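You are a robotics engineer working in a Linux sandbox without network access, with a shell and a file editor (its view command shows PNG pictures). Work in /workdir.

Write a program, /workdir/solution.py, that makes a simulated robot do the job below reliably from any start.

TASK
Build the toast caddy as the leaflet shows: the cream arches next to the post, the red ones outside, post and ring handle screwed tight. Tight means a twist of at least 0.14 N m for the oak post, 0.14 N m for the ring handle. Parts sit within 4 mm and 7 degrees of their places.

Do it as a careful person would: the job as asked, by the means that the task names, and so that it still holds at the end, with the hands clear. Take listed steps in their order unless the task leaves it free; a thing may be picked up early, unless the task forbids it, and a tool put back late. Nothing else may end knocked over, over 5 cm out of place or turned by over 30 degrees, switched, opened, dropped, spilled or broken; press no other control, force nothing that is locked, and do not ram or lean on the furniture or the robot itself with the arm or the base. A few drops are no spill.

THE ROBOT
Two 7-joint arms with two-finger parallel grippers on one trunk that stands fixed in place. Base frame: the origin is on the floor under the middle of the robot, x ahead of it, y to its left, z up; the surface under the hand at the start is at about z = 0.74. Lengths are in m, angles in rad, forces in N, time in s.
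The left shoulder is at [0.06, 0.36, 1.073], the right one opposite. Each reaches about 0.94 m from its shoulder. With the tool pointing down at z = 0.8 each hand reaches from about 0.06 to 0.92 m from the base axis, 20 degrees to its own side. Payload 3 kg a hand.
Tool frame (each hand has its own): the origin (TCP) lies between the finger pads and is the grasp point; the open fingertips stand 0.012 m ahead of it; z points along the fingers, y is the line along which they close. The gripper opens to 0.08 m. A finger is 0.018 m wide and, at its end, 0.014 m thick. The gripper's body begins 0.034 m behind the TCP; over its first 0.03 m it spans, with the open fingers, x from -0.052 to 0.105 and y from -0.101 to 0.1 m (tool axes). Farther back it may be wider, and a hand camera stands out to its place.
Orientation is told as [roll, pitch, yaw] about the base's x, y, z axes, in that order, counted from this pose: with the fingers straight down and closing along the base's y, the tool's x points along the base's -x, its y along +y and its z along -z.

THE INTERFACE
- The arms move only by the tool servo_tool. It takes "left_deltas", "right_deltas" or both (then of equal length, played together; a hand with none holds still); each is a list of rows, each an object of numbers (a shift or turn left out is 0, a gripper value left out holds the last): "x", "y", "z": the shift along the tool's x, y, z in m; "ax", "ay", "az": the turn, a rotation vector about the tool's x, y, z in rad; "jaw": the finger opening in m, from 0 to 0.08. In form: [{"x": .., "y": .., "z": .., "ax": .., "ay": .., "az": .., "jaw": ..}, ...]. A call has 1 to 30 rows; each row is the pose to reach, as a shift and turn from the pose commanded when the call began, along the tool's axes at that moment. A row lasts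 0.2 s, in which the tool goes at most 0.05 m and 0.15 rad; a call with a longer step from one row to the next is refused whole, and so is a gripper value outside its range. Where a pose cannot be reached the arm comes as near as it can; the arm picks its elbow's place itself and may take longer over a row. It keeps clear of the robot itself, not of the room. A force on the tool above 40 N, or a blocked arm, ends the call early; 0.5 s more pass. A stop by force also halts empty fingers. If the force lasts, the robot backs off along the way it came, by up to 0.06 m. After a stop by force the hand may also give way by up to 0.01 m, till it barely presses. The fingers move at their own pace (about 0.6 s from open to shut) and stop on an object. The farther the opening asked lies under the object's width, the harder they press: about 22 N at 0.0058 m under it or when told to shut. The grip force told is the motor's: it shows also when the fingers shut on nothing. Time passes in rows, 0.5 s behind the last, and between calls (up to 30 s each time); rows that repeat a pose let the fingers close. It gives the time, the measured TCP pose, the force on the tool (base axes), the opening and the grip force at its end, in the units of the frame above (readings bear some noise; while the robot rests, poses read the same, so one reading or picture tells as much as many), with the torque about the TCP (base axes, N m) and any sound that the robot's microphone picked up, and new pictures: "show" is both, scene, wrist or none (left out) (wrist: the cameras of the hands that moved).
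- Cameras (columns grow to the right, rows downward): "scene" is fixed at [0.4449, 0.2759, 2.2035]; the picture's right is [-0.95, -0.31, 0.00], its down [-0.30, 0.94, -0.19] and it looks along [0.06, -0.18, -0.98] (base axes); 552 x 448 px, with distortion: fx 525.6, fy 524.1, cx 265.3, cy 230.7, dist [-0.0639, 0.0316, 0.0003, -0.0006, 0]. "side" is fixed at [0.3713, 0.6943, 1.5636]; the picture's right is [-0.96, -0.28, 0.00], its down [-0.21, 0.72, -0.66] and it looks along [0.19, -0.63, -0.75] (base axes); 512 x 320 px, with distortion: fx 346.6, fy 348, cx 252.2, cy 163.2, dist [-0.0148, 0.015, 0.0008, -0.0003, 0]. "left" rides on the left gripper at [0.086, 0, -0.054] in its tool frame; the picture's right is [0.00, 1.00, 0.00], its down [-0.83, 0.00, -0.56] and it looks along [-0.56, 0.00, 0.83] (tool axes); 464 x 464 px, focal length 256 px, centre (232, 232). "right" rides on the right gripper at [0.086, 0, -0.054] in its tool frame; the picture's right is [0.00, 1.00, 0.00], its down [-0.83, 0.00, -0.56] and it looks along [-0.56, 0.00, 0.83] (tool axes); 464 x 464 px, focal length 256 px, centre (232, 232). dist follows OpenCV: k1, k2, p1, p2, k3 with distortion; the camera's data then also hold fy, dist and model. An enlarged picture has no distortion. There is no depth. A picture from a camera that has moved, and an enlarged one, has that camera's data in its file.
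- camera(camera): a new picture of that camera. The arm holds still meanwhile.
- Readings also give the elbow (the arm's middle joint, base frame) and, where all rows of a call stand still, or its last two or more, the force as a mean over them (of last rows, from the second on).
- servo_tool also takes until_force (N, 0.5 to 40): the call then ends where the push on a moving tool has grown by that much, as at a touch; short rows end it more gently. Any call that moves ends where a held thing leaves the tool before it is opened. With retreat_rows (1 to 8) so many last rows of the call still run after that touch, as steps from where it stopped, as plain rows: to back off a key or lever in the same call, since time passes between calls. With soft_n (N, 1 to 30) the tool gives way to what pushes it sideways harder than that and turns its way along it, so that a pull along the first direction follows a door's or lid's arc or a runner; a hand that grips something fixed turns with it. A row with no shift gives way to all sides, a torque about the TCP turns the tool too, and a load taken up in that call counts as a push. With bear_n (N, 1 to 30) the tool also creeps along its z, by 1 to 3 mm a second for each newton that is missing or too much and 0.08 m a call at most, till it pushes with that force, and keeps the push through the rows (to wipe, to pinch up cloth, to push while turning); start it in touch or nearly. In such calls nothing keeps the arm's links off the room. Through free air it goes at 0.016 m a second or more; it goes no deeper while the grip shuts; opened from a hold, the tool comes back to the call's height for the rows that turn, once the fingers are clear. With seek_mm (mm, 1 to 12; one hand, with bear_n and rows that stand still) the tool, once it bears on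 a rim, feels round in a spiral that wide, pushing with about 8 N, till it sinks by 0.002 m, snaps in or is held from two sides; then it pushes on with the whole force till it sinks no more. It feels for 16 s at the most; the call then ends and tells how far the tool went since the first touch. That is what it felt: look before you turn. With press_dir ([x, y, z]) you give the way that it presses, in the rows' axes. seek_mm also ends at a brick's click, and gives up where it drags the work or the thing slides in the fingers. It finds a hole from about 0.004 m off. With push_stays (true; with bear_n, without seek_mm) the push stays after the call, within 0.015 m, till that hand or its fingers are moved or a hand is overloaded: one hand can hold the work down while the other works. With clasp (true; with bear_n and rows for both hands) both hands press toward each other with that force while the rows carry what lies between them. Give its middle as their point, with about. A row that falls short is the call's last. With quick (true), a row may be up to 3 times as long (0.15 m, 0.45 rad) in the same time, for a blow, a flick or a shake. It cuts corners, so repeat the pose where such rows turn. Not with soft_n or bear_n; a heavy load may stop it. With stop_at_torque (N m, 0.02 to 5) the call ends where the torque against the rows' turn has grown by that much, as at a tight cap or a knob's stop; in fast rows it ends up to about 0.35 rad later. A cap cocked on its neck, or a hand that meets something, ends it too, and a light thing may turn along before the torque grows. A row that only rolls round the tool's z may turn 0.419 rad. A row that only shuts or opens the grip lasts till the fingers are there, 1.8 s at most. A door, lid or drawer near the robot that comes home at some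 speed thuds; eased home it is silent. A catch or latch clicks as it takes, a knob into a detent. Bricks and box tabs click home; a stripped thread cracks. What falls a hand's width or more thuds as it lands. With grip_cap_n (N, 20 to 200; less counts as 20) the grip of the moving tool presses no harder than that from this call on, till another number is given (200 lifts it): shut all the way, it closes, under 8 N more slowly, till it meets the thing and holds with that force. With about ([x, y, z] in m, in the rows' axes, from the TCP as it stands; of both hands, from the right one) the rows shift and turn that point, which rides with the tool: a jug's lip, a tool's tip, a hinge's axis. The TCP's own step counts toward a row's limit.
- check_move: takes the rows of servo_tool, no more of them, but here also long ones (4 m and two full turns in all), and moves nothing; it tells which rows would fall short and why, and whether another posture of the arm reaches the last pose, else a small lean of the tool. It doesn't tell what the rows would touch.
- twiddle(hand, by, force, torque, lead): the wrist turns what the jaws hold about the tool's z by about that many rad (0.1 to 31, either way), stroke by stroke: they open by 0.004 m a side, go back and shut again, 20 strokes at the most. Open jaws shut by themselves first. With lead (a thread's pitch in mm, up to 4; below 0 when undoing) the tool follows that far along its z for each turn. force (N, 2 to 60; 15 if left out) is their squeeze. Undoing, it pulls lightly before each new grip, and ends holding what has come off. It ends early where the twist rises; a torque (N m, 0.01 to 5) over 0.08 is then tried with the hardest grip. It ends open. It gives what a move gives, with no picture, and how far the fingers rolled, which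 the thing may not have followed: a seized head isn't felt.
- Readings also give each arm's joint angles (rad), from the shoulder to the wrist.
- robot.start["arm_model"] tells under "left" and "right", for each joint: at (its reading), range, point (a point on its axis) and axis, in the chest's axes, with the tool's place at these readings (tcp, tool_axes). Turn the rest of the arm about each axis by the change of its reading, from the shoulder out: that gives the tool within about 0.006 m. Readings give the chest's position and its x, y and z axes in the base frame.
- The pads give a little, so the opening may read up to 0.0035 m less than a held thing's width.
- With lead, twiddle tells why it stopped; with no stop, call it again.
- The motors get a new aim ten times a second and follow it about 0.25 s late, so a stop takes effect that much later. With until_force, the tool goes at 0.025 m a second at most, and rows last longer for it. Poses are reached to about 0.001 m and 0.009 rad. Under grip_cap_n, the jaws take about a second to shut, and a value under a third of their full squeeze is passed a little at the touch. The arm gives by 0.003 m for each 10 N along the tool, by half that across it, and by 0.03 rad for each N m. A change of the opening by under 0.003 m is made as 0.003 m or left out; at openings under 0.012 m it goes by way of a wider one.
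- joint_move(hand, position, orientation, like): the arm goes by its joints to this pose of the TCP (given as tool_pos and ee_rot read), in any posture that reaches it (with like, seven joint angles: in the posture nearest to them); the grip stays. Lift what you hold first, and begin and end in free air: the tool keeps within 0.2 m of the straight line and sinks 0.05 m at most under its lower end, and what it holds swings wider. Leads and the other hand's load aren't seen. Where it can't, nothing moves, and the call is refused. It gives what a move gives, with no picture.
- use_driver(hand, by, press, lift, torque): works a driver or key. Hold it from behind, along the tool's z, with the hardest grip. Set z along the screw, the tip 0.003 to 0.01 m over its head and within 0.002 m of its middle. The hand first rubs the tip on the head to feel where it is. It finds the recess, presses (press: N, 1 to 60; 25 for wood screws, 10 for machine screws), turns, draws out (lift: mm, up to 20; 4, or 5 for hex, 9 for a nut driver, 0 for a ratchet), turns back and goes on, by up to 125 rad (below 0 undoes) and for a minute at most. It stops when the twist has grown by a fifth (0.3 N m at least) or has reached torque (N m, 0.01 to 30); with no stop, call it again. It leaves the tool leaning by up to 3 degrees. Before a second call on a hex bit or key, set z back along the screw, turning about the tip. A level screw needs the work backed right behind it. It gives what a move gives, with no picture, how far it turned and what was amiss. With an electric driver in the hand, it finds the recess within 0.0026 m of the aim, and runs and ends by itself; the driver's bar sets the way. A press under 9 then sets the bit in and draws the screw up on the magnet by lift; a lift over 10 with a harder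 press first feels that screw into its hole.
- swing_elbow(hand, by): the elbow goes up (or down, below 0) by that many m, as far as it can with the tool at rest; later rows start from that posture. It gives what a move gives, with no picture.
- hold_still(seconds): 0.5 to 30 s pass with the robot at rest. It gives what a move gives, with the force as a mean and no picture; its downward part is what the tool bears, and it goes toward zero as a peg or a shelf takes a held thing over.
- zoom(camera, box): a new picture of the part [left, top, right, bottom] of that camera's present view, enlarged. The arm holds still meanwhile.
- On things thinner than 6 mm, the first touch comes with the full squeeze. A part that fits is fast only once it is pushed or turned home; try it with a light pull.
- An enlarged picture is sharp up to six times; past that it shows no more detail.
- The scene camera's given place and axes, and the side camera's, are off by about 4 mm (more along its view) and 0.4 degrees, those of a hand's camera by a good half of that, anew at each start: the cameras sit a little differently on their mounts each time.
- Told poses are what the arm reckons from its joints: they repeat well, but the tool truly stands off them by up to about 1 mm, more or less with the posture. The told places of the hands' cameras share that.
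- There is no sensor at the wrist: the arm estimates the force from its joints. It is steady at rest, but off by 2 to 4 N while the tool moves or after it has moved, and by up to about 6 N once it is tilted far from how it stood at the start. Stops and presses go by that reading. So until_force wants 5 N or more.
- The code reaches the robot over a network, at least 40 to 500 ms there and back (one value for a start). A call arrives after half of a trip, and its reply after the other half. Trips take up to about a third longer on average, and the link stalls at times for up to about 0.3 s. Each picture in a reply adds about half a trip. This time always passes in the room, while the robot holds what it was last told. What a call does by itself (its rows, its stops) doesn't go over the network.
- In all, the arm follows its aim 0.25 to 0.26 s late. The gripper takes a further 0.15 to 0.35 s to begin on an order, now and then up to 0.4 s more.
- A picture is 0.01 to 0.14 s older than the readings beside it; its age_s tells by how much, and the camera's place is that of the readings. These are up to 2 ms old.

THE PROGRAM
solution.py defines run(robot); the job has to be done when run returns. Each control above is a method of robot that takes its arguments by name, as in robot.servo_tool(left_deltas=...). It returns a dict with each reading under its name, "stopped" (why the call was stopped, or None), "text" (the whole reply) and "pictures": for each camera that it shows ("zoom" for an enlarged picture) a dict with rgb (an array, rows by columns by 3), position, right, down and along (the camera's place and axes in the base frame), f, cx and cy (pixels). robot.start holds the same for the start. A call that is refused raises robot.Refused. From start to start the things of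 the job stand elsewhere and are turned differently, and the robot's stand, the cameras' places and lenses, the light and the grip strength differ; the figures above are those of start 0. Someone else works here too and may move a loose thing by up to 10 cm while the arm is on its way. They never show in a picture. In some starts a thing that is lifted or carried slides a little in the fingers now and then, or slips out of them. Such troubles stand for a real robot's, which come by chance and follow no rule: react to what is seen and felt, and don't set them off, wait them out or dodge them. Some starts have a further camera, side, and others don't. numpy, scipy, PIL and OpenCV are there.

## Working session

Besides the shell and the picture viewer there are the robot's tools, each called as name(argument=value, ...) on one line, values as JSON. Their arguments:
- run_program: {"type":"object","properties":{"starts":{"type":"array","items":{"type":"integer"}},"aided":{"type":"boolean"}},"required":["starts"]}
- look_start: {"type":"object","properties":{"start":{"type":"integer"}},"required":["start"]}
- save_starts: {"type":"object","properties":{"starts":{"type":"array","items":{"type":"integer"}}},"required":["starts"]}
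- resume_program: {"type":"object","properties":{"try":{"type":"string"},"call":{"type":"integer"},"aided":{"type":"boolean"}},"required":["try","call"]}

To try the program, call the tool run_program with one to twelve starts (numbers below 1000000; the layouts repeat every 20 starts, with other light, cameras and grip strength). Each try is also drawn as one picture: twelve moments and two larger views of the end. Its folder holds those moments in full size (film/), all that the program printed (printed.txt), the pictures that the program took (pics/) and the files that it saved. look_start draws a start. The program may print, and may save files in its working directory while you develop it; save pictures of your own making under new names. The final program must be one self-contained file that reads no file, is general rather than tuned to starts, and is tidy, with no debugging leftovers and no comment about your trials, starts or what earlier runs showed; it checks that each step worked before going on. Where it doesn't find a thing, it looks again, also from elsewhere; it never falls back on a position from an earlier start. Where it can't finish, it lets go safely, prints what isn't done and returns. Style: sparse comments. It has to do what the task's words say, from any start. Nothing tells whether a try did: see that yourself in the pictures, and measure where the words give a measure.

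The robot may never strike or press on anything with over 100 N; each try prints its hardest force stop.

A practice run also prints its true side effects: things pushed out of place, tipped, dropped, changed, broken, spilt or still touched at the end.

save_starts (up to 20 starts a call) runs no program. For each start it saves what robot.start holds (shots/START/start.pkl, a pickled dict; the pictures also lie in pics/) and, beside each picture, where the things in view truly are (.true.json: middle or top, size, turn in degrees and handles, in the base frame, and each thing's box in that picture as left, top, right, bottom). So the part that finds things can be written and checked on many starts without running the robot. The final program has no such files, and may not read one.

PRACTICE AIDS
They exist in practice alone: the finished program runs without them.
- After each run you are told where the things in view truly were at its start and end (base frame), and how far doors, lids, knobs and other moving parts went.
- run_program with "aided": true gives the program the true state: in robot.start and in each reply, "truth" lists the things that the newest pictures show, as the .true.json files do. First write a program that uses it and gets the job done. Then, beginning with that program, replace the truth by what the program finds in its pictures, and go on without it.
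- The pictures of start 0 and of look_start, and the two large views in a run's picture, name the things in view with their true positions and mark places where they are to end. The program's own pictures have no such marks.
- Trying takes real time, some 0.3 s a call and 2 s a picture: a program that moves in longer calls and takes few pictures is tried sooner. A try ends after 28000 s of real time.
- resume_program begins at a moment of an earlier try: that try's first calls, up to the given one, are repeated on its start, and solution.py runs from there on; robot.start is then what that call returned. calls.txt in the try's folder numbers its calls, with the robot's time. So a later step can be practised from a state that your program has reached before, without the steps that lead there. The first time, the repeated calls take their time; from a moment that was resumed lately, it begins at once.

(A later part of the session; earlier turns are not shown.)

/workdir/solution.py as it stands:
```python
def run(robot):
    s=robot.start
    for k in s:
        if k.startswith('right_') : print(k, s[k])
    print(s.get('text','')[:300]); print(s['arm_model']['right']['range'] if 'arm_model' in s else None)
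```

```bash
cd /workdir/dev; sed -n 400,760p p4.py
```

```text
        else:
            self.travel(arm, goal, opening)

    def grab(self, kind, place):
        _, arm, part, grasp, G, _ = self.choose(kind, place)
        self.take(arm, part, grasp, G, FALLEN if part.upset else slack(kind, part.T))
        part.origin = part.T
        return arm

    def pick(self, kind, place):
        arm = self.grab(kind, place)
        if not arm.go(shift(z=0.025) @ arm.tool, until_force=15):
            self.tried.append(arm.load.T @ arm.grasp.pose)
            self.let_go(arm)
            raise Trouble(f"the {kind.name} is caught on something")
        return arm

    def spots(self, arm):
        """Poses for putting the held part down: turned on the spot where it stood, or on bare table."""
        part, kind, points = arm.load, arm.load.kind, self.points(arm.load)
        grid = np.mgrid[0.3:0.82:0.035, -0.63:0.64:0.035, TABLE:TABLE + 1].reshape(3, -1).T
        discs = grid[:, None] + np.r_[circle(0.5, 0, 6), circle(1, 0, 12)] * (kind.radius + 0.015)
        bare = np.any([np.all(v.shows(discs) & (sample(v.mask("wood"), v.project(discs)) > 0.5), axis=1) for v in self.views], axis=0)
        tall, home = points[points[:, 2] > TABLE + 0.04][::5, :2], apply(part.origin, kind.centre)
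        spots = sorted(grid[bare], key=lambda p: np.linalg.norm(p - home) - 3 * np.linalg.norm(tall - p[:2], axis=1).min(initial=0.13))
        rest = min((r @ spin for r in kind.rests for spin in kind.spins), key=lambda R: (R @ inv(arm.grip))[2, 2])
        rest = rz(yaw_of(part.origin @ inv(arm.grip)) - yaw_of(rest @ inv(arm.grip))) @ rest
        for spot in [np.array([*home[:2], BOARD])] * (kind is TRAY and not part.upset) + spots:
            for yaw in (0, 1.57, -1.57, 0.8, -0.8):
                T = pose(spot) @ rz(yaw) @ rest @ pose(-kind.centre)
                T[2, 3] += spot[2] - apply(T, kind.cloud)[:, 2].min()
                if distance(apply(inv(T), points[points[:, 2] > spot[2]]), [kind.cloud]) > 0.008:
                    yield T

    def put_down(self, arm, place=None):
        """Set the held part down; given its place, so that it can be taken up again with a grasp that suits."""
        part = arm.load
        points = self.points(part)
        self.park(self.other(arm))
        for _, T in zip(range(200), self.spots(arm)):
            part.T, goal = T, T @ inv(arm.grip)
            if rating(arm, points, [goal, shift(z=0.04) @ goal], arm.width + 0.008) is None:
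                continue
            if place is not None and T[2, 2] > 0.9 and not any(p.score > 1.8 for a in self.arms for p in self.plans(a, part, place)):
                continue
            if arm.reaches(*self.route(arm, goal)):
                break
        else:
            raise Trouble(f"no room to put the {part.kind.name} down")
        note("put down", part.centre * 1e3, np.degrees(gap(T, part.origin)[1]))  #D
        arm.go(*self.route(arm, shift(z=0.025) @ goal))
        arm.go(shift(z=-0.011) @ goal, speed=0.04, until_force=6)
        self.let_go(arm)
        part.known = part.upset = True

    def let_go(self, arm):
        part, width = arm.load, arm.width
        part.T, arm.load = arm.tool @ arm.grip, None
        points = self.points(part)
        arm.jaw(width + next((more for more in (0.016, 0.008) if clearance(points, arm.tool, width + more)[0] > 0.002), 0.0035))
        arm.go(arm.tool @ shift(z=-0.02), speed=0.25)
        arm.go(arm.tool @ shift(z=-0.025))

    def hand_over(self, giver, place):
        taker, part = self.other(giver), giver.load
        self.park(taker)
        for _, grasp, G, T in self.exchanges(giver, part, giver.grip, giver.grasp.width, place)[:10]:
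            if giver.reaches(*self.route(giver, T)):
                break
        else:
            return self.put_down(giver, place)
        self.travel(giver, T)
        part.T = giver.tool @ giver.grip
        note("hand over", [g is grasp for g in GRASPS[part.kind]].index(True))  #D
        self.take(taker, part, grasp, G, FALLEN)
        giver.load = None
        giver.jaw(giver.width + 0.016)
        giver.go(giver.tool @ shift(z=-0.03), speed=0.3)
        giver.go(giver.tool @ shift(z=-0.08))
        self.park(giver)

    def fetch(self, kind, place):
        """Get a part into a hand that can bring it to its place."""
        for _ in range(5):
            arm = next((a for a in self.arms if a.load), None) or self.pick(kind, place)
            self.park(self.other(arm))
            fits = self.fittings(arm, arm.load, arm.grip, arm.width, place) if arm.grasp.cost is not None else []
            spun = self.reachable(arm, fits, arm.grip)
            if spun is not None:
                return arm, spun
            self.hand_over(arm, place)
        raise Trouble(f"the place for the {kind.name} is out of reach")

    # ---- fitting

    def sights(self, arm, part, place):
        """Both cameras' views of a place, brought to agree on the base (for the ring: on the post)."""
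        ring = part.kind is RING
        around, anchor = apply(self.base @ place, [0, 0, 0.02 if ring else 0.03]), POST_PLACE if ring else np.eye(4)
        views, anchored = [self.look(a, around, 0.055 if ring else 0.1) for a in (arm, self.other(arm))], False
        for view in views:
            was = self.base @ anchor
            if ring:
                T, share = fit_thing([view.behind(part.pieces)], POST, was, (0.003, 0.003, 0.001, 0.003, 0.003, 0.001))
            else:
                T, share = fit_base([view.behind(self.pieces(around))], was, (0.003, 0.003, 0.001, 0.002, 0.002, 0.01))
            note("   anchor", (T[:3, 3] - was[:3, 3]) * 1e3, share, shot=([view], POST if ring else None, T))  #D
            if share > 0.3 and anchored:
                view.lens = was @ inv(T) @ view.lens
            elif share > 0.3:
                self.base, anchored = T @ inv(anchor), True
        if not anchored:
            raise Trouble(f"the place for the {part.kind.name} does not show")
        return [view.behind(self.pieces(around, part)) for view in views]

    def measure(self, arm, place):
        """Find how the part lies in the fingers; it can slide and turn only between the pads."""
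        part = arm.load
        part.T = arm.tool @ arm.grip
        views = self.sights(arm, part, place)
        self.hide_fixtures(views if part.kind is POST else [])
        closing = np.abs(arm.grip[1, :3]) > 0.7
        spread = np.r_[np.where(closing, 0.001, 0.004), np.where(closing, 0.02 if part.kind is POST else 0.07, 0.008)]
        mark, T = track(views, part.kind, part.T, spread, inv(arm.grip)[:3, 3])
        if mark < 1.5 * part.kind.sure:
            mark, T = max((mark, T), track(views, part.kind, part.T, 2.5 * spread, inv(arm.grip)[:3, 3]), key=lambda item: item[0])
        note("held", mark, "slid", *offsets(inv(part.T) @ T), "at", *offsets(inv(self.base @ place) @ T), shot=(views, part.kind, T))  #D
        if mark < 0.7 * part.kind.sure:
            raise Trouble(f"the {part.kind.name} does not show in the fingers")
        part.T, arm.grip = T, inv(arm.tool) @ T

    def insert(self, arm, place):
        part = arm.load
        entry, enough, play = ENTRY[part.kind]

        def over(height):
            return self.base @ place @ shift(z=height) @ inv(arm.grip)

        route = self.route(arm, over(entry + HOVER))
        arm.go(*route[:-1], raised(route[-1], route[0][2, 3]))
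        part.T = arm.tool @ arm.grip
        self.watch(arm)
        if not arm.go(raised(over(entry + HOVER), arm.tool[2, 3]), over(entry + HOVER), until_force=10):
            arm.go(shift(z=0.03) @ arm.tool, speed=0.3)
            raise Trouble(f"something is in the way of the {part.kind.name}")
        part.T = arm.tool @ arm.grip
        edges = apply(self.base, BASE_POINTS[np.linalg.norm(BASE_POINTS[:, :2] - place[:2, 3], axis=1) < 0.1])
        self.vantage(self.other(arm), part, [arm.tool @ LENS], arm.tool[:3, 1], None if part.kind is RING else edges)
        for attempt in range(8):
            self.measure(arm, place)
            aside = shift(*play * np.sqrt(attempt) * leaning(2.4 * attempt)[::2])
            points = self.points(part)
            depths = (-0.002, 0.002, 0.005, 0.008) if part.kind in ARCHES else (-0.002,)
            depth = next((h for h in depths if clearance(points, over(h), arm.width + 0.003)[0] > 0), depths[-1])
            if arm.go(over(entry + 0.012), over(entry + 0.003), speed=0.3, until_force=9):
                arm.play([aside @ over(h) for h in [entry + 0.002] * 2 + [*np.arange(entry, depth - 1e-4, -0.001)]], until_force=6)
            height = (inv(self.base @ place) @ arm.tool @ arm.grip)[2, 3]
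            note("lowered", depth * 1e3, *offsets(inv(self.base @ place) @ arm.tool @ arm.grip), bool(self.state["stopped"]))  #D
            if height < enough:
                return
            arm.go(shift(z=entry + HOVER - height) @ arm.tool, speed=0.3)
        raise Trouble(f"the {part.kind.name} does not go in")

    def twist(self, arm, angle, sink):
        """Turn the held part clockwise about its own axis."""
        start, axis = arm.tool, (arm.tool @ arm.grip)[:3, 3]
        shares = np.linspace(0, 1, int(angle / 0.135) + 2)[1:]
        poses = [pose(axis - s * sink * UP) @ rz(-s * angle) @ pose(-axis) @ start for s in shares]
        arm.play(poses + poses[-1:])
        arm.load.turned += angle

    def regrip(self, arm, place):
        """Open, wind the wrist back as far as it goes, and shut again on the part that stands on its stud."""
        part, grasp = arm.load, GRASPS[arm.load.kind][0]
        standing, height = arm.tool @ arm.grip, (self.base @ place)[2, 3] + LEAD * max(THREAD - part.turned, 0)
        part.T, arm.load = pose([*standing[:2, 3], height]) @ rz(yaw_of(standing)), None
        arm.jaw(0.074 if part.kind is RING else grasp.opening)
        room, ahead = arm.winding(arm.joints)[1], yaw_of(part.T @ grasp.pose) - yaw_of(arm.tool)
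        back = room - (room - ahead) % (2 * np.pi / len(part.kind.spins))
        part.T = part.T @ rz(back - ahead)
        arm.play([part.T @ rz(a) @ grasp.pose for a in np.linspace(-back, 0, int(abs(back) / 0.135) + 2)])
        if not -0.0045 < arm.jaw(0) - grasp.width < 0.003:
            raise Trouble(f"the {part.kind.name} is not on its stud")
        arm.load, arm.grasp, arm.grip = part, grasp, inv(grasp.pose)

    def screw(self, arm, place):
        """Run the part down its thread, then go on in small steps under a light push until the twist has risen."""
        part, watcher = arm.load, self.other(arm)
        twists, limit = part.twists, max(part.turned, THREAD) + 7
        while part.turned < THREAD - 1.201:
            angle = min(max(arm.winding(arm.joints)[0], 0), THREAD - 1.2 - part.turned)
            self.twist(arm, angle, LEAD * angle)
            self.regrip(arm, place)
            note("stroke", part.turned, arm.width, arm.joints[6], arm.read("force"), *offsets(inv(self.base @ place) @ arm.tool @ arm.grip))  #D
        self.watch(watcher)
        heading, push = self.base, 0.0
        while part.turned < THREAD + 0.55 or np.mean(twists[-4:]) - np.mean(twists[:10]) < 0.24:
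            if arm.winding(arm.joints)[0] < 0.1:
                self.regrip(arm, place)
                push = 0.0
            sink = 0.002 if not push else 0.0003 * (arm.read("force")[2] < 5 and push < 0.005)
            self.twist(arm, 0.1, sink)
            push += sink
            twists.append(arm.read("ft_torque")[2])
            TW.append(f"{twists[-1] * 100:.0f}/{arm.read('force')[2]:.0f}")  #D
            if len(twists) > 12 and len(twists) % 3 == 0 and self.watch(watcher) and gap(self.base, heading)[1] > 0.1:
                break
            if part.turned > limit:
                raise Trouble(f"the {part.kind.name} does not come tight")
        note("tight", part.turned, *TW, arm.width, np.degrees(gap(self.base, heading)[1])); TW.clear()  #D
        self.watch(watcher)
        if part.kind is POST:
            self.draw_near(arm, push)
        part.tight = True

    def far_end(self):
        """Which end of the base is harder to reach, and how far it is from the nearer shoulder."""
        reach = {s: min(np.linalg.norm((apply(self.base, [s * POT_X, 0, 0]) - arm.points[0])[:2]) for arm in self.arms) for s in (1, -1)}
        return max(reach.items(), key=lambda item: item[1])

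    def draw_near(self, arm, push):
        """Slide the base lengthwise by its post until both ends are in reach."""
        end, reach = self.far_end()
        if reach > REACH + 0.005:
            self.park(self.other(arm))
            start = shift(z=push + 0.001) @ arm.tool
            arm.go(start, pose(-end * min((reach - REACH) / 0.85, 0.09) * self.base[:3, 0]) @ start, speed=0.08)
            self.base = shift(*(arm.tool - start)[:2, 3]) @ self.base
            arm.go(shift(z=-0.003) @ arm.tool, speed=0.05, until_force=6)
            arm.load.T = arm.tool @ arm.grip
            self.vantage(self.other(arm), arm.load, [arm.tool @ LENS], None, apply(self.base, BASE_POINTS))
            self.watch(self.other(arm))

    def check(self, arm, part, place):
        goal = self.base @ place
        part.T = goal @ rz(yaw_of(inv(goal) @ part.T))
        mark, part.T = track(self.sights(arm, part, place), part.kind, part.T, np.r_[0.002, 0.002, 0.004, 0.04, 0.04, 0.02])
        note("check", mark, *offsets(inv(self.base @ place) @ part.T))  #D
        if mark < part.kind.sure or not self.sits(part, place):
            raise Trouble(f"the {part.kind.name} does not show in its place")

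    def fit(self, kind, place):
        part = next((p for p in self.loose if p.kind is kind and p.known and self.sits(p, place)), None)
        if not part or kind in SCREWED and not part.tight:
            if part:
                arm = self.grab(kind, place)
            else:
                arm, spun = self.fetch(kind, place)
                self.insert(arm, spun)
                part = arm.load
                part.turned, part.twists, part.tight = 0.0, [], False
            try:
                if kind in SCREWED:
                    self.screw(arm, place)
            finally:
                if arm.load:
                    self.let_go(arm)
            self.check(arm, part, place)
        self.loose.remove(part)
        self.fitted.append((kind, place @ rz(yaw_of(inv(self.base @ place) @ part.T)) if kind is RING else place))
        self.tried = []
        note("FITTED", kind.name)  #D

    # ---- the whole

    def steps(self):
        """The leaflet's steps; of two ends of the base, the one that is harder to reach comes first."""
        far, left = self.far_end()[0], np.copysign(1, self.base[1, 0])
        steps = [(POST, POST_PLACE)] + [(TRAY, shift(s * TRAY_X, 0, DECK)) for s in (far, -far)]
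        for kind, slots in ((TALL, SLOTS[:2]), (LOW, SLOTS[2:])):
            steps += [(kind, shift(s * x, 0, DECK) @ rz(np.pi / 2)) for s in (far, -far) for x in slots]
        steps += [(BUTTER, shift(left * POT_X, 0, DECK)), (JAM, shift(-left * POT_X, 0, DECK))]
        return steps + [(RING, shift(z=SEAT + 0.112))]

    def back_off(self):
        """Draw empty hands back from whatever they are at."""
        for arm in self.arms:
            if not arm.load and arm.read("grasp_force") > 5:
                arm.jaw(arm.width + 0.012)
                arm.go(arm.tool @ shift(z=-0.04), speed=0.4)
            elif not arm.load and self.other(arm).load and gap(arm.tool, self.other(arm).tool)[0] < 0.2:
                arm.go(arm.tool @ shift(z=-0.06), speed=0.5)

    def empty_hands(self):
        self.back_off()
        for arm in self.arms:
            if arm.load:
                self.put_down(arm)

    def recover(self, kind):
        """See again where the base and the parts in doubt are."""
        arm = self.arms[int(self.base[1, 3] < 0)]
        self.park(self.other(arm))
        arm.go(*self.route(arm, looking_at(self.base[:3, 3], 0.37, self.rng.uniform(-0.8, 0.8), 0.25)), jaw=0.08)
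        if not self.follow_base([self.look(arm, self.base[:3, 3], 0.25)]):
            self.follow_base(self.overview(True)[2::3])
        for part in [p for p in self.loose if not p.known]:
            self.locate(part)
        if self.missing(kind):
            self.survey(kind)

    def do(self, kind, place):
        held = 0
        for attempt in range(20):
            try:
                self.back_off()
                held = held + 1 if any(arm.load for arm in self.arms) else 0
                if held > 2:
                    self.empty_hands()
                if not any(arm.load for arm in self.arms) and (attempt or not all(p.known for p in self.loose)):
                    self.recover(kind)
                return self.fit(kind, place)
            except (Trouble, self.robot.Refused) as trouble:
                print(f"{trouble}; trying again")
        raise Trouble(f"the {kind.name} could not be fitted")

    def review(self):
        """Look at the caddy from all sides; a part that is clearly not in its place counts as loose again."""
        views = self.look_round(Part(POST, self.base @ POST_PLACE), 0.2)
        for _ in range(len(self.fitted) - 1) if self.follow_base(views) else ():
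            kind, place = self.fitted.pop(1)
            part = Part(kind, self.base @ place)
            mark, part.T = track([view.behind(self.pieces(part.centre)) for view in views], kind, part.T, 0.4 * FALLEN)
            note("review", kind.name, mark, *offsets(inv(self.base @ place) @ part.T))  #D
            if mark > 0.5 * kind.sure and self.sits(part, place, 1.8):
                self.fitted.append((kind, place))
            else:
                part.T, part.known, part.tight = self.base @ place, False, True
                self.loose.append(part)

    def fill(self, steps):
        for kind, place in steps:
            if skip(self, kind):  #D
                continue  #D
            if not any(k is kind and gap(T, place)[0] < 0.001 for k, T in self.fitted):
                self.do(kind, place)

    def build(self):
        self.prepare()
        steps = self.steps()
        self.fill(steps)
        self.review()
        self.fill(steps)


def run(robot):
    job = Job(robot)
    try:
        job.build()
        print("The toast caddy is built.")
    except (Trouble, robot.Refused) as trouble:
        missing = {kind.name: count - sum(k is kind for k, _ in job.fitted) for kind, count in NEEDED.items()}
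        print(f"Not done: {trouble}. Not fitted:", ", ".join(f"{n} {name}" for name, n in missing.items() if n))
    finally:  #D
        dump()  #D
    try:
        job.empty_hands()
        for arm in job.arms:
            job.park(arm)
    except (Trouble, robot.Refused) as trouble:
        print(f"The hands are not clear: {trouble}")
```

```bash
cd /workdir/dev; cat p3.py; cat dbg.py; cat dr.py; cat lg.sh; cat build.sh
```

```text
# ---------------------------------------------------------------- grasps and clearance

# A grasp is a tool pose in the part's frame. One without a cost only picks up: the other hand must take over.
Grasp = namedtuple("Grasp", "pose width opening cost")
# A pinch is a place for the pads, to be reached from any side. Without a closing line, the part is round there.
Pinch = namedtuple("Pinch", "point closing width ease")
Plan = namedtuple("Plan", "score arm part grasp pick fits")
X, Y = np.eye(3)[:2]


def grip_pose(point, along, closing):
    return pose(point, np.c_[np.cross(closing, along), closing, along])


def grasps(point, along, closing, width, opening, *costs):
    """A grasp one way round, or with two costs both ways."""
    return [Grasp(grip_pose(point, along, way * closing), width, opening, cost) for way, cost in zip((1, -1), costs)]


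def leaning(angle):
    return np.array([np.sin(angle), 0, np.cos(angle)])


def on_arch(height, angle):
    """The point of an arch's outer rim that faces this way."""
    t = np.arctan2(0.059 * np.sin(angle), 0.047 * np.cos(angle))
    return np.array([0.059 * np.sin(t), 0, height - 0.047 + 0.047 * np.cos(t)])


def arch_grasps(height):
    return [grasp for lean, cost in ((0, 0.1), (0.3, 0.1), (0.45, 0), (0.6, 0.1))
            for grasp in grasps(on_arch(height, lean) + 0.002 * leaning(lean), -leaning(lean), Y, 0.005, 0.018, cost, cost + 0.25)]


def arch_pinches(height):
    sites = [(on_arch(height, a) - 0.007 * leaning(a), leaning(a)) for a in (-1.5, -1.1, -0.7, -0.35, 0, 0.35, 0.7, 1.1, 1.5)]
    sites += [(np.array([x, 0, z]), X) for x in (-0.052, 0.052) for z in np.arange(0.009, height - 0.06, 0.02)]
    return [pinch for point, normal in sites for pinch in (Pinch(point, normal, 0.014, 0), Pinch(point, Y, 0.005, 0.2))]


POT_GRASPS = (grasps(0.034 * UP, -UP, Y, 0.052, 0.07, 0) + grasps(0.038 * UP, -UP, Y, 0.052, 0.062, 0.2)
              + grasps(0.034 * UP, -leaning(0.35), Y, 0.052, 0.066, 0.5, 0.5))
GRASPS = {TALL: arch_grasps(0.095), LOW: arch_grasps(0.074), BUTTER: POT_GRASPS, JAM: POT_GRASPS,
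          TRAY: [grasp for x, lean, cost in ((0, 0, 0), (0.015, 0, 0.1), (0.015, 0.3, 0.25), (-0.015, 0.3, 0.3))
                 for grasp in grasps((x, 0, 0.017 + 0.005 * lean), -leaning(lean), Y, 0.046, 0.06, cost, cost)],
          POST: grasps(0.102 * UP, -UP, Y, 0.025, 0.045, 0),
          RING: grasps(0.06 * UP, -UP, Y, 0.0075, 0.024, 0) + grasps(0.04 * UP, -UP, X, 0.052, 0.072, 0.6)}

POT_PINCHES = [Pinch(z * UP, None, 0.052, -20 * z) for z in (0.006, 0.02, 0.033)]
PINCHES = {TALL: arch_pinches(0.095), LOW: arch_pinches(0.074), BUTTER: POT_PINCHES, JAM: POT_PINCHES,
           TRAY: [Pinch((x, 0, 0.0075), Y, 0.046, -10 * abs(x)) for x in (-0.026, -0.013, 0, 0.013, 0.026)]
           + [Pinch((0, y, 0.0075), X, 0.074, -10 * abs(y)) for y in (-0.01, 0, 0.01)]
           + [Pinch((0, y, 0.0075), UP, 0.015, -1) for y in (-0.018, 0.018)],
           POST: [Pinch(z * UP, None, 0.025, -10 * abs(z - 0.045)) for z in np.linspace(0.006, 0.106, 9)],
           RING: [Pinch(z * UP, None, 0.025, 70 * (z - 0.007)) for z in (0.002, 0.007)]
           + [Pinch(0.04 * UP, leaning(a), 0.052, -0.7) for a in (0.97, 1.57, 2.17)]
           + [Pinch(0.04 * UP + 0.022 * leaning(a), closing, 0.0075, -1.2)
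              for a in np.linspace(-2, 2, 9) for closing in (leaning(a), Y)]}


def pinch_grasps(part):
    """Grasps from above for a part as it lies, drawn back so far that the fingertips clear the floor; each with its ease."""
    up, floor = part.T[2, :3], part.floor - part.T[2, 3]
    rounds = [apply(rz(np.arctan2(up[1], up[0]) + k * np.pi / 8), Y) for k in range(8)]
    for point, line, width, ease in PINCHES[part.kind]:
        opening = min(width + 0.014, 0.08)
        for closing in (way * c for c in (rounds if line is None else [line]) for way in (1, -1) if abs(c @ up) < 0.65):
            for lean in (0, -0.25, 0.25, -0.5, 0.5, -0.8, 0.8):
                along = turn(lean * closing) @ unit(closing * (closing @ up) - up)
                tips = apply(grip_pose(point, along, closing), box((-0.009, 0.009), (-opening / 2 - 0.014, opening / 2 + 0.014), (0.012,)))
                back = np.clip((floor + 0.003 - (tips @ up).min()) / -(along @ up), 0, 0.008)
                yield Grasp(grip_pose(point - back * along, along, closing), width, opening, None), ease - 0.7 * abs(lean) - abs(closing @ up)


# How high over its place a part first meets something, how high at most it may be let go, and the step in feeling for it.
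ENTRY = {TALL: (0.018, 0.011, 0.00065), LOW: (0.018, 0.011, 0.00065), TRAY: (0.013, 0.002, 0.0009),
         BUTTER: (0.008, 0.0055, 0.0012), JAM: (0.008, 0.0055, 0.0012), POST: (0.012, 0.006, 0.0008), RING: (0.012, 0.006, 0.0008)}
RACK = [box((s * 0.039, s * 0.065), (-0.025, 0.025), (0, 0.018)) for s in (1, -1)]
CLOUDS = {"base": cloud(BASE_PIECES + POT_RINGS + STUD, 0.005), "rack": cloud(RACK, 0.004), "leaflet": cloud(LEAFLET, 0.012, 30000)}


def hand_pieces(width):
    return finger_pieces(width) + PALM


def distance(points, pieces):
    """From the nearest point to the pieces' bounding boxes; below zero inside."""
    low, high = np.array([p.min(0) for p in pieces]), np.array([p.max(0) for p in pieces])
    points = points[np.all((points > low.min(0) - 0.03) & (points < high.max(0) + 0.03), axis=1)]
    d = np.maximum(low - points[:, None], points[:, None] - high)
    return np.min(np.linalg.norm(np.maximum(d, 0), axis=2) + np.minimum(d.max(2), 0), initial=0.03)


def clearance(points, T, width, floor=TABLE):
    """Room round the fingers, and round the rest of the hand."""
    local = apply(inv(T), points)
    fingers = [box((-0.009, 0.009), (s * width / 2, s * (width / 2 + thick)), z) for s in (1, -1)
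               for thick, z in ((0.014, (0.012, -0.009)), (0.018, (-0.009, -0.015)), (0.025, (-0.015, -0.036)))]
    tips, body = (apply(T, np.concatenate(pieces))[:, 2].min() - floor for pieces in (fingers, PALM))
    return min(distance(local, fingers), tips + 0.002), min(distance(local, PALM), body - 0.012)


def rating(arm, points, poses, width, floor=TABLE):
    """How good it is to have the hand at these poses; None if they are blocked or out of reach."""
    if poses[0][2, 2] > -0.55:
        return None
    fingers = body = 1.0
    for T in poses:
        fingers, body = np.minimum((fingers, body), clearance(points, T, width, floor))
        if fingers < -0.0025 or body < 0.002:
            return None
    margin = arm.solve(poses[0])[1]
    if margin < -0.3:
        return None
    return min(fingers, 0.005) * 150 + min(body, 0.016) * 70 + min(margin, 0.4) * 2 - 0.3 * poses[0][2, 2]


def apart(a, b):
    """Room between two sets of spheres."""
    return (np.linalg.norm(a[0][:, None] - b[0], axis=2) - a[1][:, None] - b[1]).min()


def raised(T, z):
    return shift(z=max(0, z - T[2, 3])) @ T


class Part:
    """A part with its pose; known is false from the first touch until it has been seen at rest again."""

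    def __init__(self, kind, T):
        self.kind, self.T, self.origin = kind, T, T
        self.known, self.upset, self.tight = True, False, False
        self.turned, self.twists = 0.0, []

    @property
    def centre(self):
        return apply(self.T, self.kind.centre)

    @property
    def points(self):
        return apply(self.T, self.kind.cloud)

    @property
    def pieces(self):
        return moved(self.kind.pieces, self.T)

    @property
    def floor(self):
        return max(self.points[:, 2].min(), TABLE - 0.002)



import pickle, time
np.set_printoptions(suppress=True, linewidth=200, precision=1)
SHOTS, LOG, JOB, KEPT, TRUTH = [], [], [], [], [None]
SKIP = (); TW = []; DROP = {}; MOST = 99
_init = Job.__init__
def _new(self, robot):
    _init(self, robot); JOB.append(self); self.drng = np.random.default_rng(int(abs(robot.start["pictures"]["scene"]["position"][0]) * 1e7) + int(robot.start["pictures"]["scene"]["rgb"].sum())); self.due = None; self.drops = 0; self.dropped = {}
Job.__init__ = _new
_vinit = View.__init__
def _vnew(self, picture, arm): _vinit(self, picture, arm); self.raw = picture["rgb"]; self.n = len(SHOTS); SHOTS.append(dict({k: v for k, v in picture.items() if k != "rgb"}, png=cv2.imencode(".png", picture["rgb"])[1], hand=arm.name, tool=arm.tool, width=arm.width, mount=arm.mount, cast=arm.cast, tag="", truth=TRUTH[0]))
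View.__init__ = _vnew
def fmt(x):
    if isinstance(x, (float, np.floating)): return f"{x:.2g}" if abs(x) < 1 else f"{x:.1f}"
    if isinstance(x, np.ndarray): return "[" + " ".join(f"{v:.2f}" if np.abs(x).max() <= 1 else f"{v:.1f}" if np.abs(x).max() < 20 else f"{v:.0f}" for v in x.ravel()) + "]"
    if isinstance(x, (tuple, list)): return "(" + " ".join(map(fmt, x)) + ")"
    return str(x)[:140]
def offsets(D): return D[:3, 3] * 1e3, rotvec(D[:3, :3]) * 1e3
def note(*a, shot=None):
    tag = ""
    if shot:
        for v in shot[0]:
            im = v.raw.copy(); kind, T = shot[1:]
            P = BASE_POINTS[v.shows(apply(T, BASE_POINTS))] if kind is None else outline(v, kind, T)[0]
            for q in v.project(apply(T, P)) if len(P) else (): cv2.circle(im, tuple(int(c) for c in np.clip((q - .5) * 16, -1e5, 1e5)), 14, (255, 0, 255), -1, cv2.LINE_AA, 4)
            cv2.imwrite(f"o{len(LOG):03d}_{v.n}.jpg", im[..., ::-1]); tag += f" #{v.n}"
    LOG.append(f"{len(LOG)} t{JOB[0].state['clock']:.0f} " + " ".join(map(fmt, a)) + tag)
    open("log.txt", "w").write("\n".join(LOG) + "\n")
NAMES = {"cream arch": "tall arch", "red arch": "low arch"}
def keep(job, views, part, near, T):
    true = [t for v in views for t in (SHOTS[v.n]["truth"] or []) if t["name"] == NAMES.get(part.kind.name, part.kind.name)]
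    others = [(p.kind.name, p.T) for p in job.parts(part)]
    true = [t for t in true if all(np.linalg.norm(np.array(t["centre"]) - p.centre) > 0.009 for p in job.parts(part) if p.kind is part.kind)]
    KEPT.append(dict(views=[v.n for v in views], kind=part.kind.name, guess=part.T, near=near, T=T, base=job.base, leaflet=job.leaflet, others=others, racks=job.racks, true=true[:1], line=len(LOG) - 1))
    if true: note("  true", np.array(true[0]["centre"]) * 1e3, "err", round(np.linalg.norm(np.array(true[0]["centre"]) - apply(T, part.kind.centre)) * 1e3), "tilt", true[0]["tilt"], round(np.degrees(np.arccos(np.clip(T[2, 2], -1, 1)))))
    pickle.dump(KEPT, open("kept.pkl", "wb"))
_print = print
def print(*a):
    note("PRINT", *a)
    if "trying again" not in a[0]: _print(*a)
def dump(): pickle.dump(SHOTS, open("data.pkl", "wb"))
def skip(job, kind): return kind.name in SKIP
_call = Job.call
def _c(self, name, **k):
    held = [a for a in self.arms if a.load and a.name + "_deltas" in k]
    if name == "servo_tool" and held and self.due is not None and "until_force" not in k:
        key = held[0].name + "_deltas"; rows = k[key]
        if self.due < len(rows):
            rows = [dict(r) for r in (rows + rows[-1:] * 3)[:min(self.due + 3, 30)]]
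            for r in rows[min(self.due, 27):]: r["jaw"] = min(held[0].width + 0.014, 0.08)
            self.state = self.robot.servo_tool(**{key: rows}); self.due = None; self.drops += 1
            note("DROP", held[0].load.kind.name, held[0].tool[:3, 3] * 1e3)
            self.robot.servo_tool(**{key: [dict(z=0)] * 3})
            k = {key: [dict(jaw=0.0)]}
        else: self.due -= len(rows)
    robot = self.robot
    class Spy:
        def __getattr__(_, n):
            def f(**kk):
                r = getattr(robot, n)(**kk); TRUTH[0] = r.get("truth")
                odd = [l for l in r["text"].split("\n") if not l.startswith(("left_", "right_", "chest", "clock", "truth", "left joints", "right joints")) and "as much as was asked" not in l and not l.startswith("stops so far")]
                if odd and n not in ("zoom", "camera", "check_move"): note("REPLY", n, *odd)
                return r
            return f
    self.robot = Spy()
    try: return _call(self, name, **k)
    finally: self.robot = robot
Job.call = _c
_pick = Job.pick
def _p(self, kind, place):
    self.due = None
    arm = _pick(self, kind, place)
    if self.drops < MOST and not arm.load.upset and self.drng.random() < DROP.get(kind.name, 0):
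        goal = raised(self.base @ place @ inv(arm.grip), 0.9)
        self.due = int(self.drng.integers(0, 0.85 * len(arm.path(self.route(arm, goal))) + 1))
    return arm
Job.pick = _p
_insert = Job.measure
def _i(self, *a): self.due = None; return _insert(self, *a)
Job.measure = _i
DROP = {"oak post": 0.5, "crumb tray": 0.4, "cream arch": 0.3, "red arch": 0.3, "butter pot": 0.5, "jam pot": 0.5, "ring handle": 0.5}
#!/bin/bash
# lg.sh run start [pattern] : condensed log
grep -E "${3:-DROP|PRINT|search|true|put down|hand over|REPLY|FITTED}" /workdir/runs/$1_start$2/log.txt | sed -E 's/; trying again//; s/; the commanded pose is now the measured one//; s/\((-?[0-9.e-]+ ){5,}[0-9.e-]+\)//; s/ #[0-9]+ #[0-9]+ #[0-9]+ #([0-9]+)/ ..#\1/; s/servo_tool //' | awk '/FITTED/ {printf "[%s ok] ", $4; next} /slipped out/ {next} {print}' | cut -c1-${W:-170}
#!/bin/bash
cd /workdir/dev
if [ "$1" = final ]; then cat p1.py p2.py p3.py p4.py | grep -v '#D$' > ../solution.py
else cat p1.py p2.py p3.py p4.py dbg.py "$@" > ../solution.py; fi
python -c "
import time; t=time.time(); exec(open('/workdir/solution.py').read()); __import__('sys').stdout.write('ok\n')"
```

```bash
cd /workdir/dev
./build.sh dr.py; sed -n 1,330p p2.py
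```

```text
ok
# ---------------------------------------------------------------- shapes, as lists of convex pieces

def box(x, y, z):
    return np.array([[a, b, c] for a in x for b in y for c in z], float)


def circle(r, z, n=32):
    a = np.arange(n) * 2 * np.pi / n
    return np.c_[r * np.cos(a), r * np.sin(a), np.full(n, z)]


def cylinder(r, z0, z1):
    return np.r_[circle(r, z0), circle(r, z1)]


def rounded(x, y, r, z):
    corner = circle(r, z, 16)
    return np.concatenate([corner[(4 * k + np.arange(5)) % 16] + [sx * (x - r), sy * (y - r), 0]
                           for k, (sx, sy) in enumerate(((1, 1), (-1, 1), (-1, -1), (1, -1)))])


def chain(sections):
    return [np.r_[a, b] for a, b in zip(sections, sections[1:])]


def arch_pieces(height):
    def section(c, s, z):
        return np.array([[a * c, y, z + b * s] for a, b in ((0.059, 0.047), (0.045, 0.033)) for y in (-0.0025, 0.0025)])
    bow = [section(np.cos(a), np.sin(a), height - 0.047) for a in np.linspace(0, np.pi, 15)]
    return chain([section(1, 0, 0), *bow, section(-1, 0, 0)])


def ring_pieces():
    tube = circle(0.0037, 0, 10) + [0.022, 0, 0]
    return chain([apply(shift(z=0.040) @ ry(a), tube) for a in np.linspace(0, 2 * np.pi, 21)])


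def finger_pieces(width):
    pieces = []
    for s in (1, -1):
        def section(half, inner, outer, z):
            return box((-half, half), (s * (width / 2 + inner), s * (width / 2 + outer)), (z,))
        pieces += chain([section(0.009, 0, 0.014, 0.012), section(0.009, 0, 0.014, -0.007)])
        pieces += chain([section(0.0105, 0.008, 0.0145, -0.007), section(0.0105, 0.012, 0.025, -0.025),
                         section(0.0105, 0.006, 0.025, -0.036)])
    return pieces


PALM = [box((-0.021, 0.021), (-0.101, 0.101), (-0.034, -0.11)), box((-0.052, -0.02), (-0.015, 0.015), (-0.04, -0.078)),
        box((0.068, 0.106), (-0.014, 0.014), (-0.034, -0.075)), box((0.03, 0.08), (-0.006, 0.006), (-0.06, -0.1)),
        cylinder(0.046, -0.1, -0.25), box((-0.06, 0.06), (-0.09, 0.09), (-0.11, -0.16))]


def moved(pieces, T):
    return [apply(T, piece) for piece in pieces]


def cloud(pieces, spacing, count=4000):
    """Points spread through convex pieces, about so far apart."""
    rng, points = np.random.default_rng(0), []
    for piece in pieces:
        corners = piece[rng.integers(len(piece), size=(count, 3))]
        inner = np.einsum("nk,nkd->nd", rng.dirichlet([0.6] * 3, count), corners)
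        points.append(np.r_[piece, inner])
    points = np.concatenate(points)
    return points[np.unique(np.round(points / spacing), axis=0, return_index=True)[1]]


class Kind:
    """A sort of thing: pieces with their materials (None: a mirror), sharp rims, and the ways in which it can lie."""

    def __init__(self, name, pieces, materials, rests, rims=(), spins=2, sure=0.3):
        self.name, self.pieces, self.rests, self.rims, self.sure = name, pieces, rests, rims, sure
        self.spins = [rz(2 * np.pi * k / spins) for k in range(spins)]
        self.materials = [materials] * len(pieces) if isinstance(materials, str) else materials
        corners = np.concatenate(pieces)
        self.centre = (corners.min(0) + corners.max(0)) / 2
        self.radius = np.linalg.norm(corners - self.centre, axis=1).max()
        self.cloud = cloud(pieces, max(0.003, self.radius / 30))
        self.shown = [(piece, material) for piece, material in zip(pieces, self.materials) if material]
        self.samples = {}
        for material in dict.fromkeys(m for _, m in self.shown):
            points = cloud([0.75 * p + 0.25 * p.mean(0) for p, m in self.shown if m == material], 0.002, 300)
            self.samples[material] = np.random.default_rng(0).permutation(points)[:40]


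STANDING = [np.eye(4)]
TALL = Kind("cream arch", arch_pieces(0.095), "cream", STANDING + [rx(np.pi / 2)])
LOW = Kind("red arch", arch_pieces(0.074), "red", STANDING + [rx(np.pi / 2)])
POST = Kind("oak post", [cylinder(0.0125, 0, 0.016), cylinder(0.0125, 0.016, 0.112), cylinder(0.003, 0.112, 0.124)],
            ["brass", "wood", "steel"], STANDING + [rx(np.pi / 2)], [circle(0.0125, 0.112)], 16, 0.11)
TRAY_RIM = rounded(0.037, 0.023, 0.005, 0.015)
TRAY = Kind("crumb tray", [TRAY_RIM, np.r_[TRAY_RIM, TRAY_RIM * [1, 1, 0]]], ["steel", None], STANDING)
BUTTER, JAM = (Kind(name, [np.r_[circle(0.023, 0), circle(0.0251, 0.0009), cylinder(0.026, 0.003, 0.04)]], material, STANDING + [rx(np.pi / 2), rx(np.pi)],
                    [circle(0.0225, 0.04)], 16) for name, material in (("butter pot", "brass"), ("jam pot", "blue")))
BUTTER.samples["brass"] = np.r_[circle(0.0235, 0.018, 20), circle(0.0235, 0.034, 20)]
RING = Kind("ring handle", [cylinder(0.0125, 0, 0.016)] + ring_pieces(), "brass", [rx(1.7)] + STANDING)
ARCHES, SCREWED, HOLLOW = (TALL, LOW), (POST, RING), (TRAY, BUTTER, JAM)
LEAFLET = [np.r_[box((0, 0.193), (-0.21, 0.21), (0,)), box((0.134,), (-0.21, 0.21), (0.265,))]]

# The base's frame lies on the table under the stud, x along the base.
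DECK, RAIL, SEAT = 0.012, 0.030, 0.018
SLOTS, TRAY_X, POT_X = (0.040, 0.062, 0.084, 0.106), 0.073, 0.153
BASE_PIECES = [box((-0.188, 0.188), (-0.068, 0.068), (0, DECK))] + [box((-0.12, 0.12), (s * 0.039, s * 0.0645), (DECK, RAIL)) for s in (1, -1)]
POT_RINGS = [piece + [s * POT_X, 0, 0] for s in (1, -1) for piece in chain([
    apply(rz(a), box((0.0274, 0.031), (0,), (DECK, DECK + 0.008))) for a in np.linspace(0, 2 * np.pi, 17)])]
STUD = [cylinder(0.016, DECK, SEAT), cylinder(0.004, SEAT, RAIL)]


def base_edges():
    """Points on the base's upper edges, and the directions from them onto the bright top faces."""
    points, inward = [], []

    def line(a, b, z, n, toward):
        for p in np.linspace(a, b, n):
            points.append([*p, z])
            inward.append([*toward, 0])

    for sx in (1, -1):
        for sy in (1, -1):
            for x in SLOTS:
                for s in (1, -1):
                    line((sx * x + s * 0.003, sy * 0.047), (sx * x + s * 0.003, sy * 0.057), RAIL, 3, (s, 0))
                    line((sx * x - 0.001, sy * 0.052 + s * 0.0078), (sx * x + 0.001, sy * 0.052 + s * 0.0078), RAIL, 2, (0, s))
            line((sx * 0.008, sy * 0.039), (sx * 0.115, sy * 0.039), RAIL, 6, (0, sy))
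            line((sx * 0.12, sy * 0.043), (sx * 0.12, sy * 0.061), RAIL, 3, (-sx, 0))
            line((sx * 0.042, sy * 0.0243), (sx * 0.104, sy * 0.0243), DECK + 0.003, 4, (0, sy))
            line((sx * TRAY_X + sy * 0.0384, -0.018), (sx * TRAY_X + sy * 0.0384, 0.018), DECK + 0.003, 4, (sy, 0))
        for r, s in ((0.0274, 1), (0.031, -1)):
            for p in circle(1, 0, 20):
                line(p[:2] * r + [sx * POT_X, 0], p[:2] * r + [sx * POT_X, 0], DECK + 0.008, 1, s * p[:2])
    return np.array(points), np.array(inward, float)


BASE_POINTS, BASE_INWARD = base_edges()


# ---------------------------------------------------------------- pictures

# Ranges of log(red / green) and log(green / blue), with the softness of their borders.
MATERIALS = {"wood": (0.13, 0.40, 0.22, 0.62, 0.03), "cream": (-0.07, 0.16, 0.045, 0.26, 0.04),
             "red": (0.36, 3, -0.15, 0.36, 0.04), "steel": (-0.13, 0.09, -0.12, 0.085, 0.02),
             "paper": (-0.06, 0.10, -0.05, 0.16, 0.02), "brass": (-0.3, 0.7, 0.56, 4, 0.04),
             "blue": (-1.5, 0.0, -2, -0.15, 0.03), "teal": (-1, -0.22, -0.14, 0.12, 0.03)}
WOOD = np.array([0.225, 0.33])
FALLEN = np.r_[[0.005] * 3, [0.1] * 3]


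def sample(image, uv):
    """Interpolated values at pixel positions; zero outside."""
    grid = (uv.reshape(-1, 2) - 0.5).astype(np.float32)
    count = len(grid)
    grid = np.r_[grid, np.zeros((-count % 1024, 2), np.float32)].reshape(-1, 1024, 2)
    values = cv2.remap(image, np.clip(grid, -9, 9999), None, cv2.INTER_LINEAR)
    return values.reshape(-1, *image.shape[2:])[:count].reshape(*uv.shape[:-1], *image.shape[2:])


class Sight:
    """What a camera at some pose can see."""

    def __init__(self, lens, f=256.0, middle=(232, 232), shape=(464, 464)):
        self.lens, self.f, self.middle = lens, f, np.array(middle)
        self.depth = np.full(shape, 9, np.float32)
        self.free = np.ones(shape, np.float32)
        self.free[[0, 1, -2, -1]] = self.free[:, [0, 1, -2, -1]] = 0

    def project(self, points, lens=None):
        lens = self.lens if lens is None else lens
        local = (points - lens[:3, 3]) @ lens[:3, :3]
        return local[..., :2] / np.maximum(local[..., 2:], 0.01) * self.f + self.middle

    def scale(self, points):
        """Metres a pixel."""
        return np.maximum((points - self.lens[:3, 3]) @ self.lens[:3, 2], 0.01) / self.f

    def ground(self, uv, z):
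        rays = np.c_[(uv - self.middle) / self.f, np.ones(len(uv))] @ self.lens[:3, :3].T
        return self.lens[:3, 3] + rays * ((z - self.lens[2, 3]) / np.minimum(rays[:, 2], -0.05))[:, None]

    def draw(self, pieces):
        """Depth picture of convex pieces, each at the depth of its middle."""
        image = np.full(self.free.shape, 9, np.float32)
        depths = [float((piece.mean(0) - self.lens[:3, 3]) @ self.lens[:3, 2]) for piece in pieces]
        for depth, piece in best_first(zip(depths, pieces)):
            if depth > 0.02:
                hull = cv2.convexHull(np.clip((self.project(piece) - 0.5) * 16, -1e5, 1e5).astype(np.int32))
                cv2.fillConvexPoly(image, hull, depth, shift=4)
        return image

    def grown(self, pieces, margin):
        size = 2 * int(margin * self.f) + 1
        return cv2.erode(self.draw(pieces), np.ones((size, size), np.uint8))

    def hide(self, pieces, margin=0.008):
        self.free = self.free * (self.grown(pieces, margin) > 8)

    def behind(self, pieces):
        """The same view, with these things known to stand in it."""
        other = copy(self)
        other.depth = np.minimum(self.depth, self.grown(pieces, 0.005))
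        return other

    def shows(self, points):
        uv = self.project(points)
        return (sample(self.free, uv) > 0.99) & (self.scale(points) * self.f < sample(self.depth, uv))


class View(Sight):
    def __init__(self, picture, arm):
        u, _, vt = np.linalg.svd(np.c_[picture["right"], picture["down"], picture["along"]])
        self.arm, self.told = arm, pose(picture["position"], u @ vt)
        super().__init__(nudged(self.told, np.zeros(3), arm.mount), picture["f"],
                         (picture["cx"], picture["cy"]), picture["rgb"].shape[:2])
        self.rgb = cv2.GaussianBlur(picture["rgb"].astype(np.float32), (0, 0), 0.7)
        log = np.log(self.rgb + 6)
        self.light = log.mean(2)
        self.tint = log[..., :2] - log[..., 1:]
        self.masks = {}
        palm = box((-0.021, 0.021), (-0.08, 0.08), (-0.033, -0.04))
        self.hide(moved(finger_pieces(arm.width) + [palm], self.told @ inv(LENS)), 0.025)

    def mask(self, material):
        if material == "table" and material not in self.masks:
            top = cv2.erode(np.uint8(self.mask("wood") + self.mask("teal") > 0.5), np.ones((9, 9), np.uint8))
            self.masks[material] = np.zeros_like(self.light)
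            if top.any():
                cv2.fillConvexPoly(self.masks[material], cv2.convexHull(cv2.findNonZero(top)), 1)
        if material not in self.masks:
            a0, a1, b0, b1, soft = MATERIALS[material]
            tint = self.tint - self.arm.cast
            inside = np.minimum(tint - [a0, b0], [a1, b1] - tint).min(2)
            self.masks[material] = np.clip(0.5 + inside / (2 * soft), 0, 1).astype(np.float32)
        return self.masks[material]


def outline(view, kind, T):
    """Points on a thing's outline (in its own frame), their outward normals in the picture, and their materials."""
    lens = inv(T) @ view.lens
    spacing = max(2.5, kind.radius / view.scale(apply(T, kind.centre)) / 14)
    points, normals, materials = [], [], []
    for piece, material in [*kind.shown, *((rim, "") for rim in kind.rims if lens[2, 3] > rim[0, 2] + 0.02)]:
        uv = view.project(piece, lens)
        order = cv2.convexHull(uv.astype(np.float32), returnPoints=False)[:, 0]
        order = np.r_[order, order[0]]
        steps = np.diff(uv[order], axis=0)
        arc = np.r_[0, np.cumsum(np.linalg.norm(steps, axis=1))]
        at = np.linspace(0, arc[-1], int(np.clip(arc[-1] / spacing, 4, 200)) + 1)[:-1] + 1e-6
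        k = np.clip(np.searchsorted(arc, at) - 1, 0, len(steps) - 1)
        s = ((at - arc[k]) / np.maximum(arc[k + 1] - arc[k], 1e-9))[:, None]
        points.append(piece[order[k]] * (1 - s) + piece[order[k + 1]] * s)
        normals.append(unit(steps[k] @ [[0, -1], [1, 0]]))
        materials += [material] * len(k)
    points, normals, materials = np.concatenate(points), np.concatenate(normals), np.array(materials)
    uv = view.project(points, lens)
    outer = sample(view.draw([apply(T, piece) for piece, _ in kind.shown]), uv + 2 * normals) > 6
    keep = (outer | (materials == "")) & view.shows(apply(T, points))
    return points[keep], normals[keep], materials[keep]


def strongest(response, offsets, reach):
    """Place and height of each row's best peak, near ones preferred."""
    peaks = (response[:, 1:-1] >= response[:, :-2]) & (response[:, 1:-1] >= response[:, 2:])
    k = np.argmax(response[:, 1:-1] * peaks * np.exp(-0.7 * (offsets[1:-1] / reach) ** 2), axis=1) + 1
    a, b, c = (response[np.arange(len(k)), k + d] for d in (-1, 0, 1))
    fine = np.clip(0.5 * (a - c) / np.minimum(a - 2 * b + c, -1e-9), -0.5, 0.5)
    return offsets[k] + fine * (offsets[1] - offsets[0]), b * peaks[np.arange(len(k)), k - 1]


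def probe(view, world, normals, reach):
    """Pixel positions across edges, their offsets, and the reach in pixels."""
    reach = max(2.0, reach / np.median(view.scale(world)))
    offsets = np.arange(-np.ceil(reach) - 1, np.ceil(reach) + 2)
    return view.project(world)[:, None] + offsets[:, None] * normals[:, None], offsets, reach


def slope(image, uv, normals):
    along = normals @ [[0, 1.5], [-1.5, 0]]
    return sum(sample(image, uv + (normals + k * along)[:, None]) - sample(image, uv - (normals - k * along)[:, None])
               for k in (-1, 0, 1)) / 3


class Match:
    """Model points with the edge places found for them in one view."""

    def __init__(self, view, points, normals, uv, found, weight):
        self.view, self.points, self.normals, self.weight = view, points, normals, weight
        self.target = uv + found[:, None] * normals

    def misses(self, T, lens=None):
        world = apply(T, self.points)
        return ((self.view.project(world, lens) - self.target) * self.normals).sum(1) * self.view.scale(world)


def match_thing(view, kind, T, reach):
    points, normals, materials = outline(view, kind, T)
    if len(points) < 6:
        return None
    uv, offsets, reach = probe(view, apply(T, points), normals, reach)
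    response = np.sqrt(np.linalg.norm(slope(view.rgb, uv, normals), axis=2) / 60)
    for material in set(materials) - {""}:
        own, mask = materials == material, view.mask(material)
        inner, outer = (sum(sample(mask, uv[own] + s * d * normals[own, None]) for d in (1.5, 3)) / 2 for s in (-1, 1))
        response[own] *= (0.1 + 0.9 * inner) * (1 - (0.4 if material == "wood" else 0.85) * outer)
    found, strength = strongest(response * sample(view.free, uv), offsets, reach)
    return Match(view, points, normals, uv[:, len(offsets) // 2], found, np.clip(strength / 0.4, 0, 1) ** 2)


def match_base(view, T, reach):
    world = apply(T, BASE_POINTS)
    uv = view.project(world)
    keep = view.shows(world)
    if keep.sum() < 10:
        return None
    inward = BASE_INWARD[keep] @ T[:3, :3].T
    normals = unit(view.project(world[keep] + 1e-3 * np.cross(inward, UP)) - uv[keep]) @ [[0, -1], [1, 0]]
    normals *= np.sign((normals * (view.project(world[keep] + 1e-3 * inward) - uv[keep])).sum(1))[:, None]
    uv, offsets, reach = probe(view, world[keep], normals, reach)
    response = np.maximum(slope(view.rgb.mean(2), uv, normals), 0) * sample(view.free, uv)
    response *= sample(view.mask("wood"), uv + 2.5 * normals[:, None])
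    found, strength = strongest(response, offsets, reach)
    return Match(view, BASE_POINTS[keep], normals, uv[:, len(offsets) // 2], found, np.clip(strength / 25, 0, 1))


def nudged(T, centre, step):
    return T @ pose(centre + step[:3], turn(step[3:])) @ pose(-centre)


def refine(matcher, views, T, guess, centre, spread, reaches):
    """Fit a pose to edges; spread is how far each freedom (own axes) may be from the guess. Gives the share that fits."""
    D = pose(-centre) @ inv(guess) @ T @ pose(centre)
```

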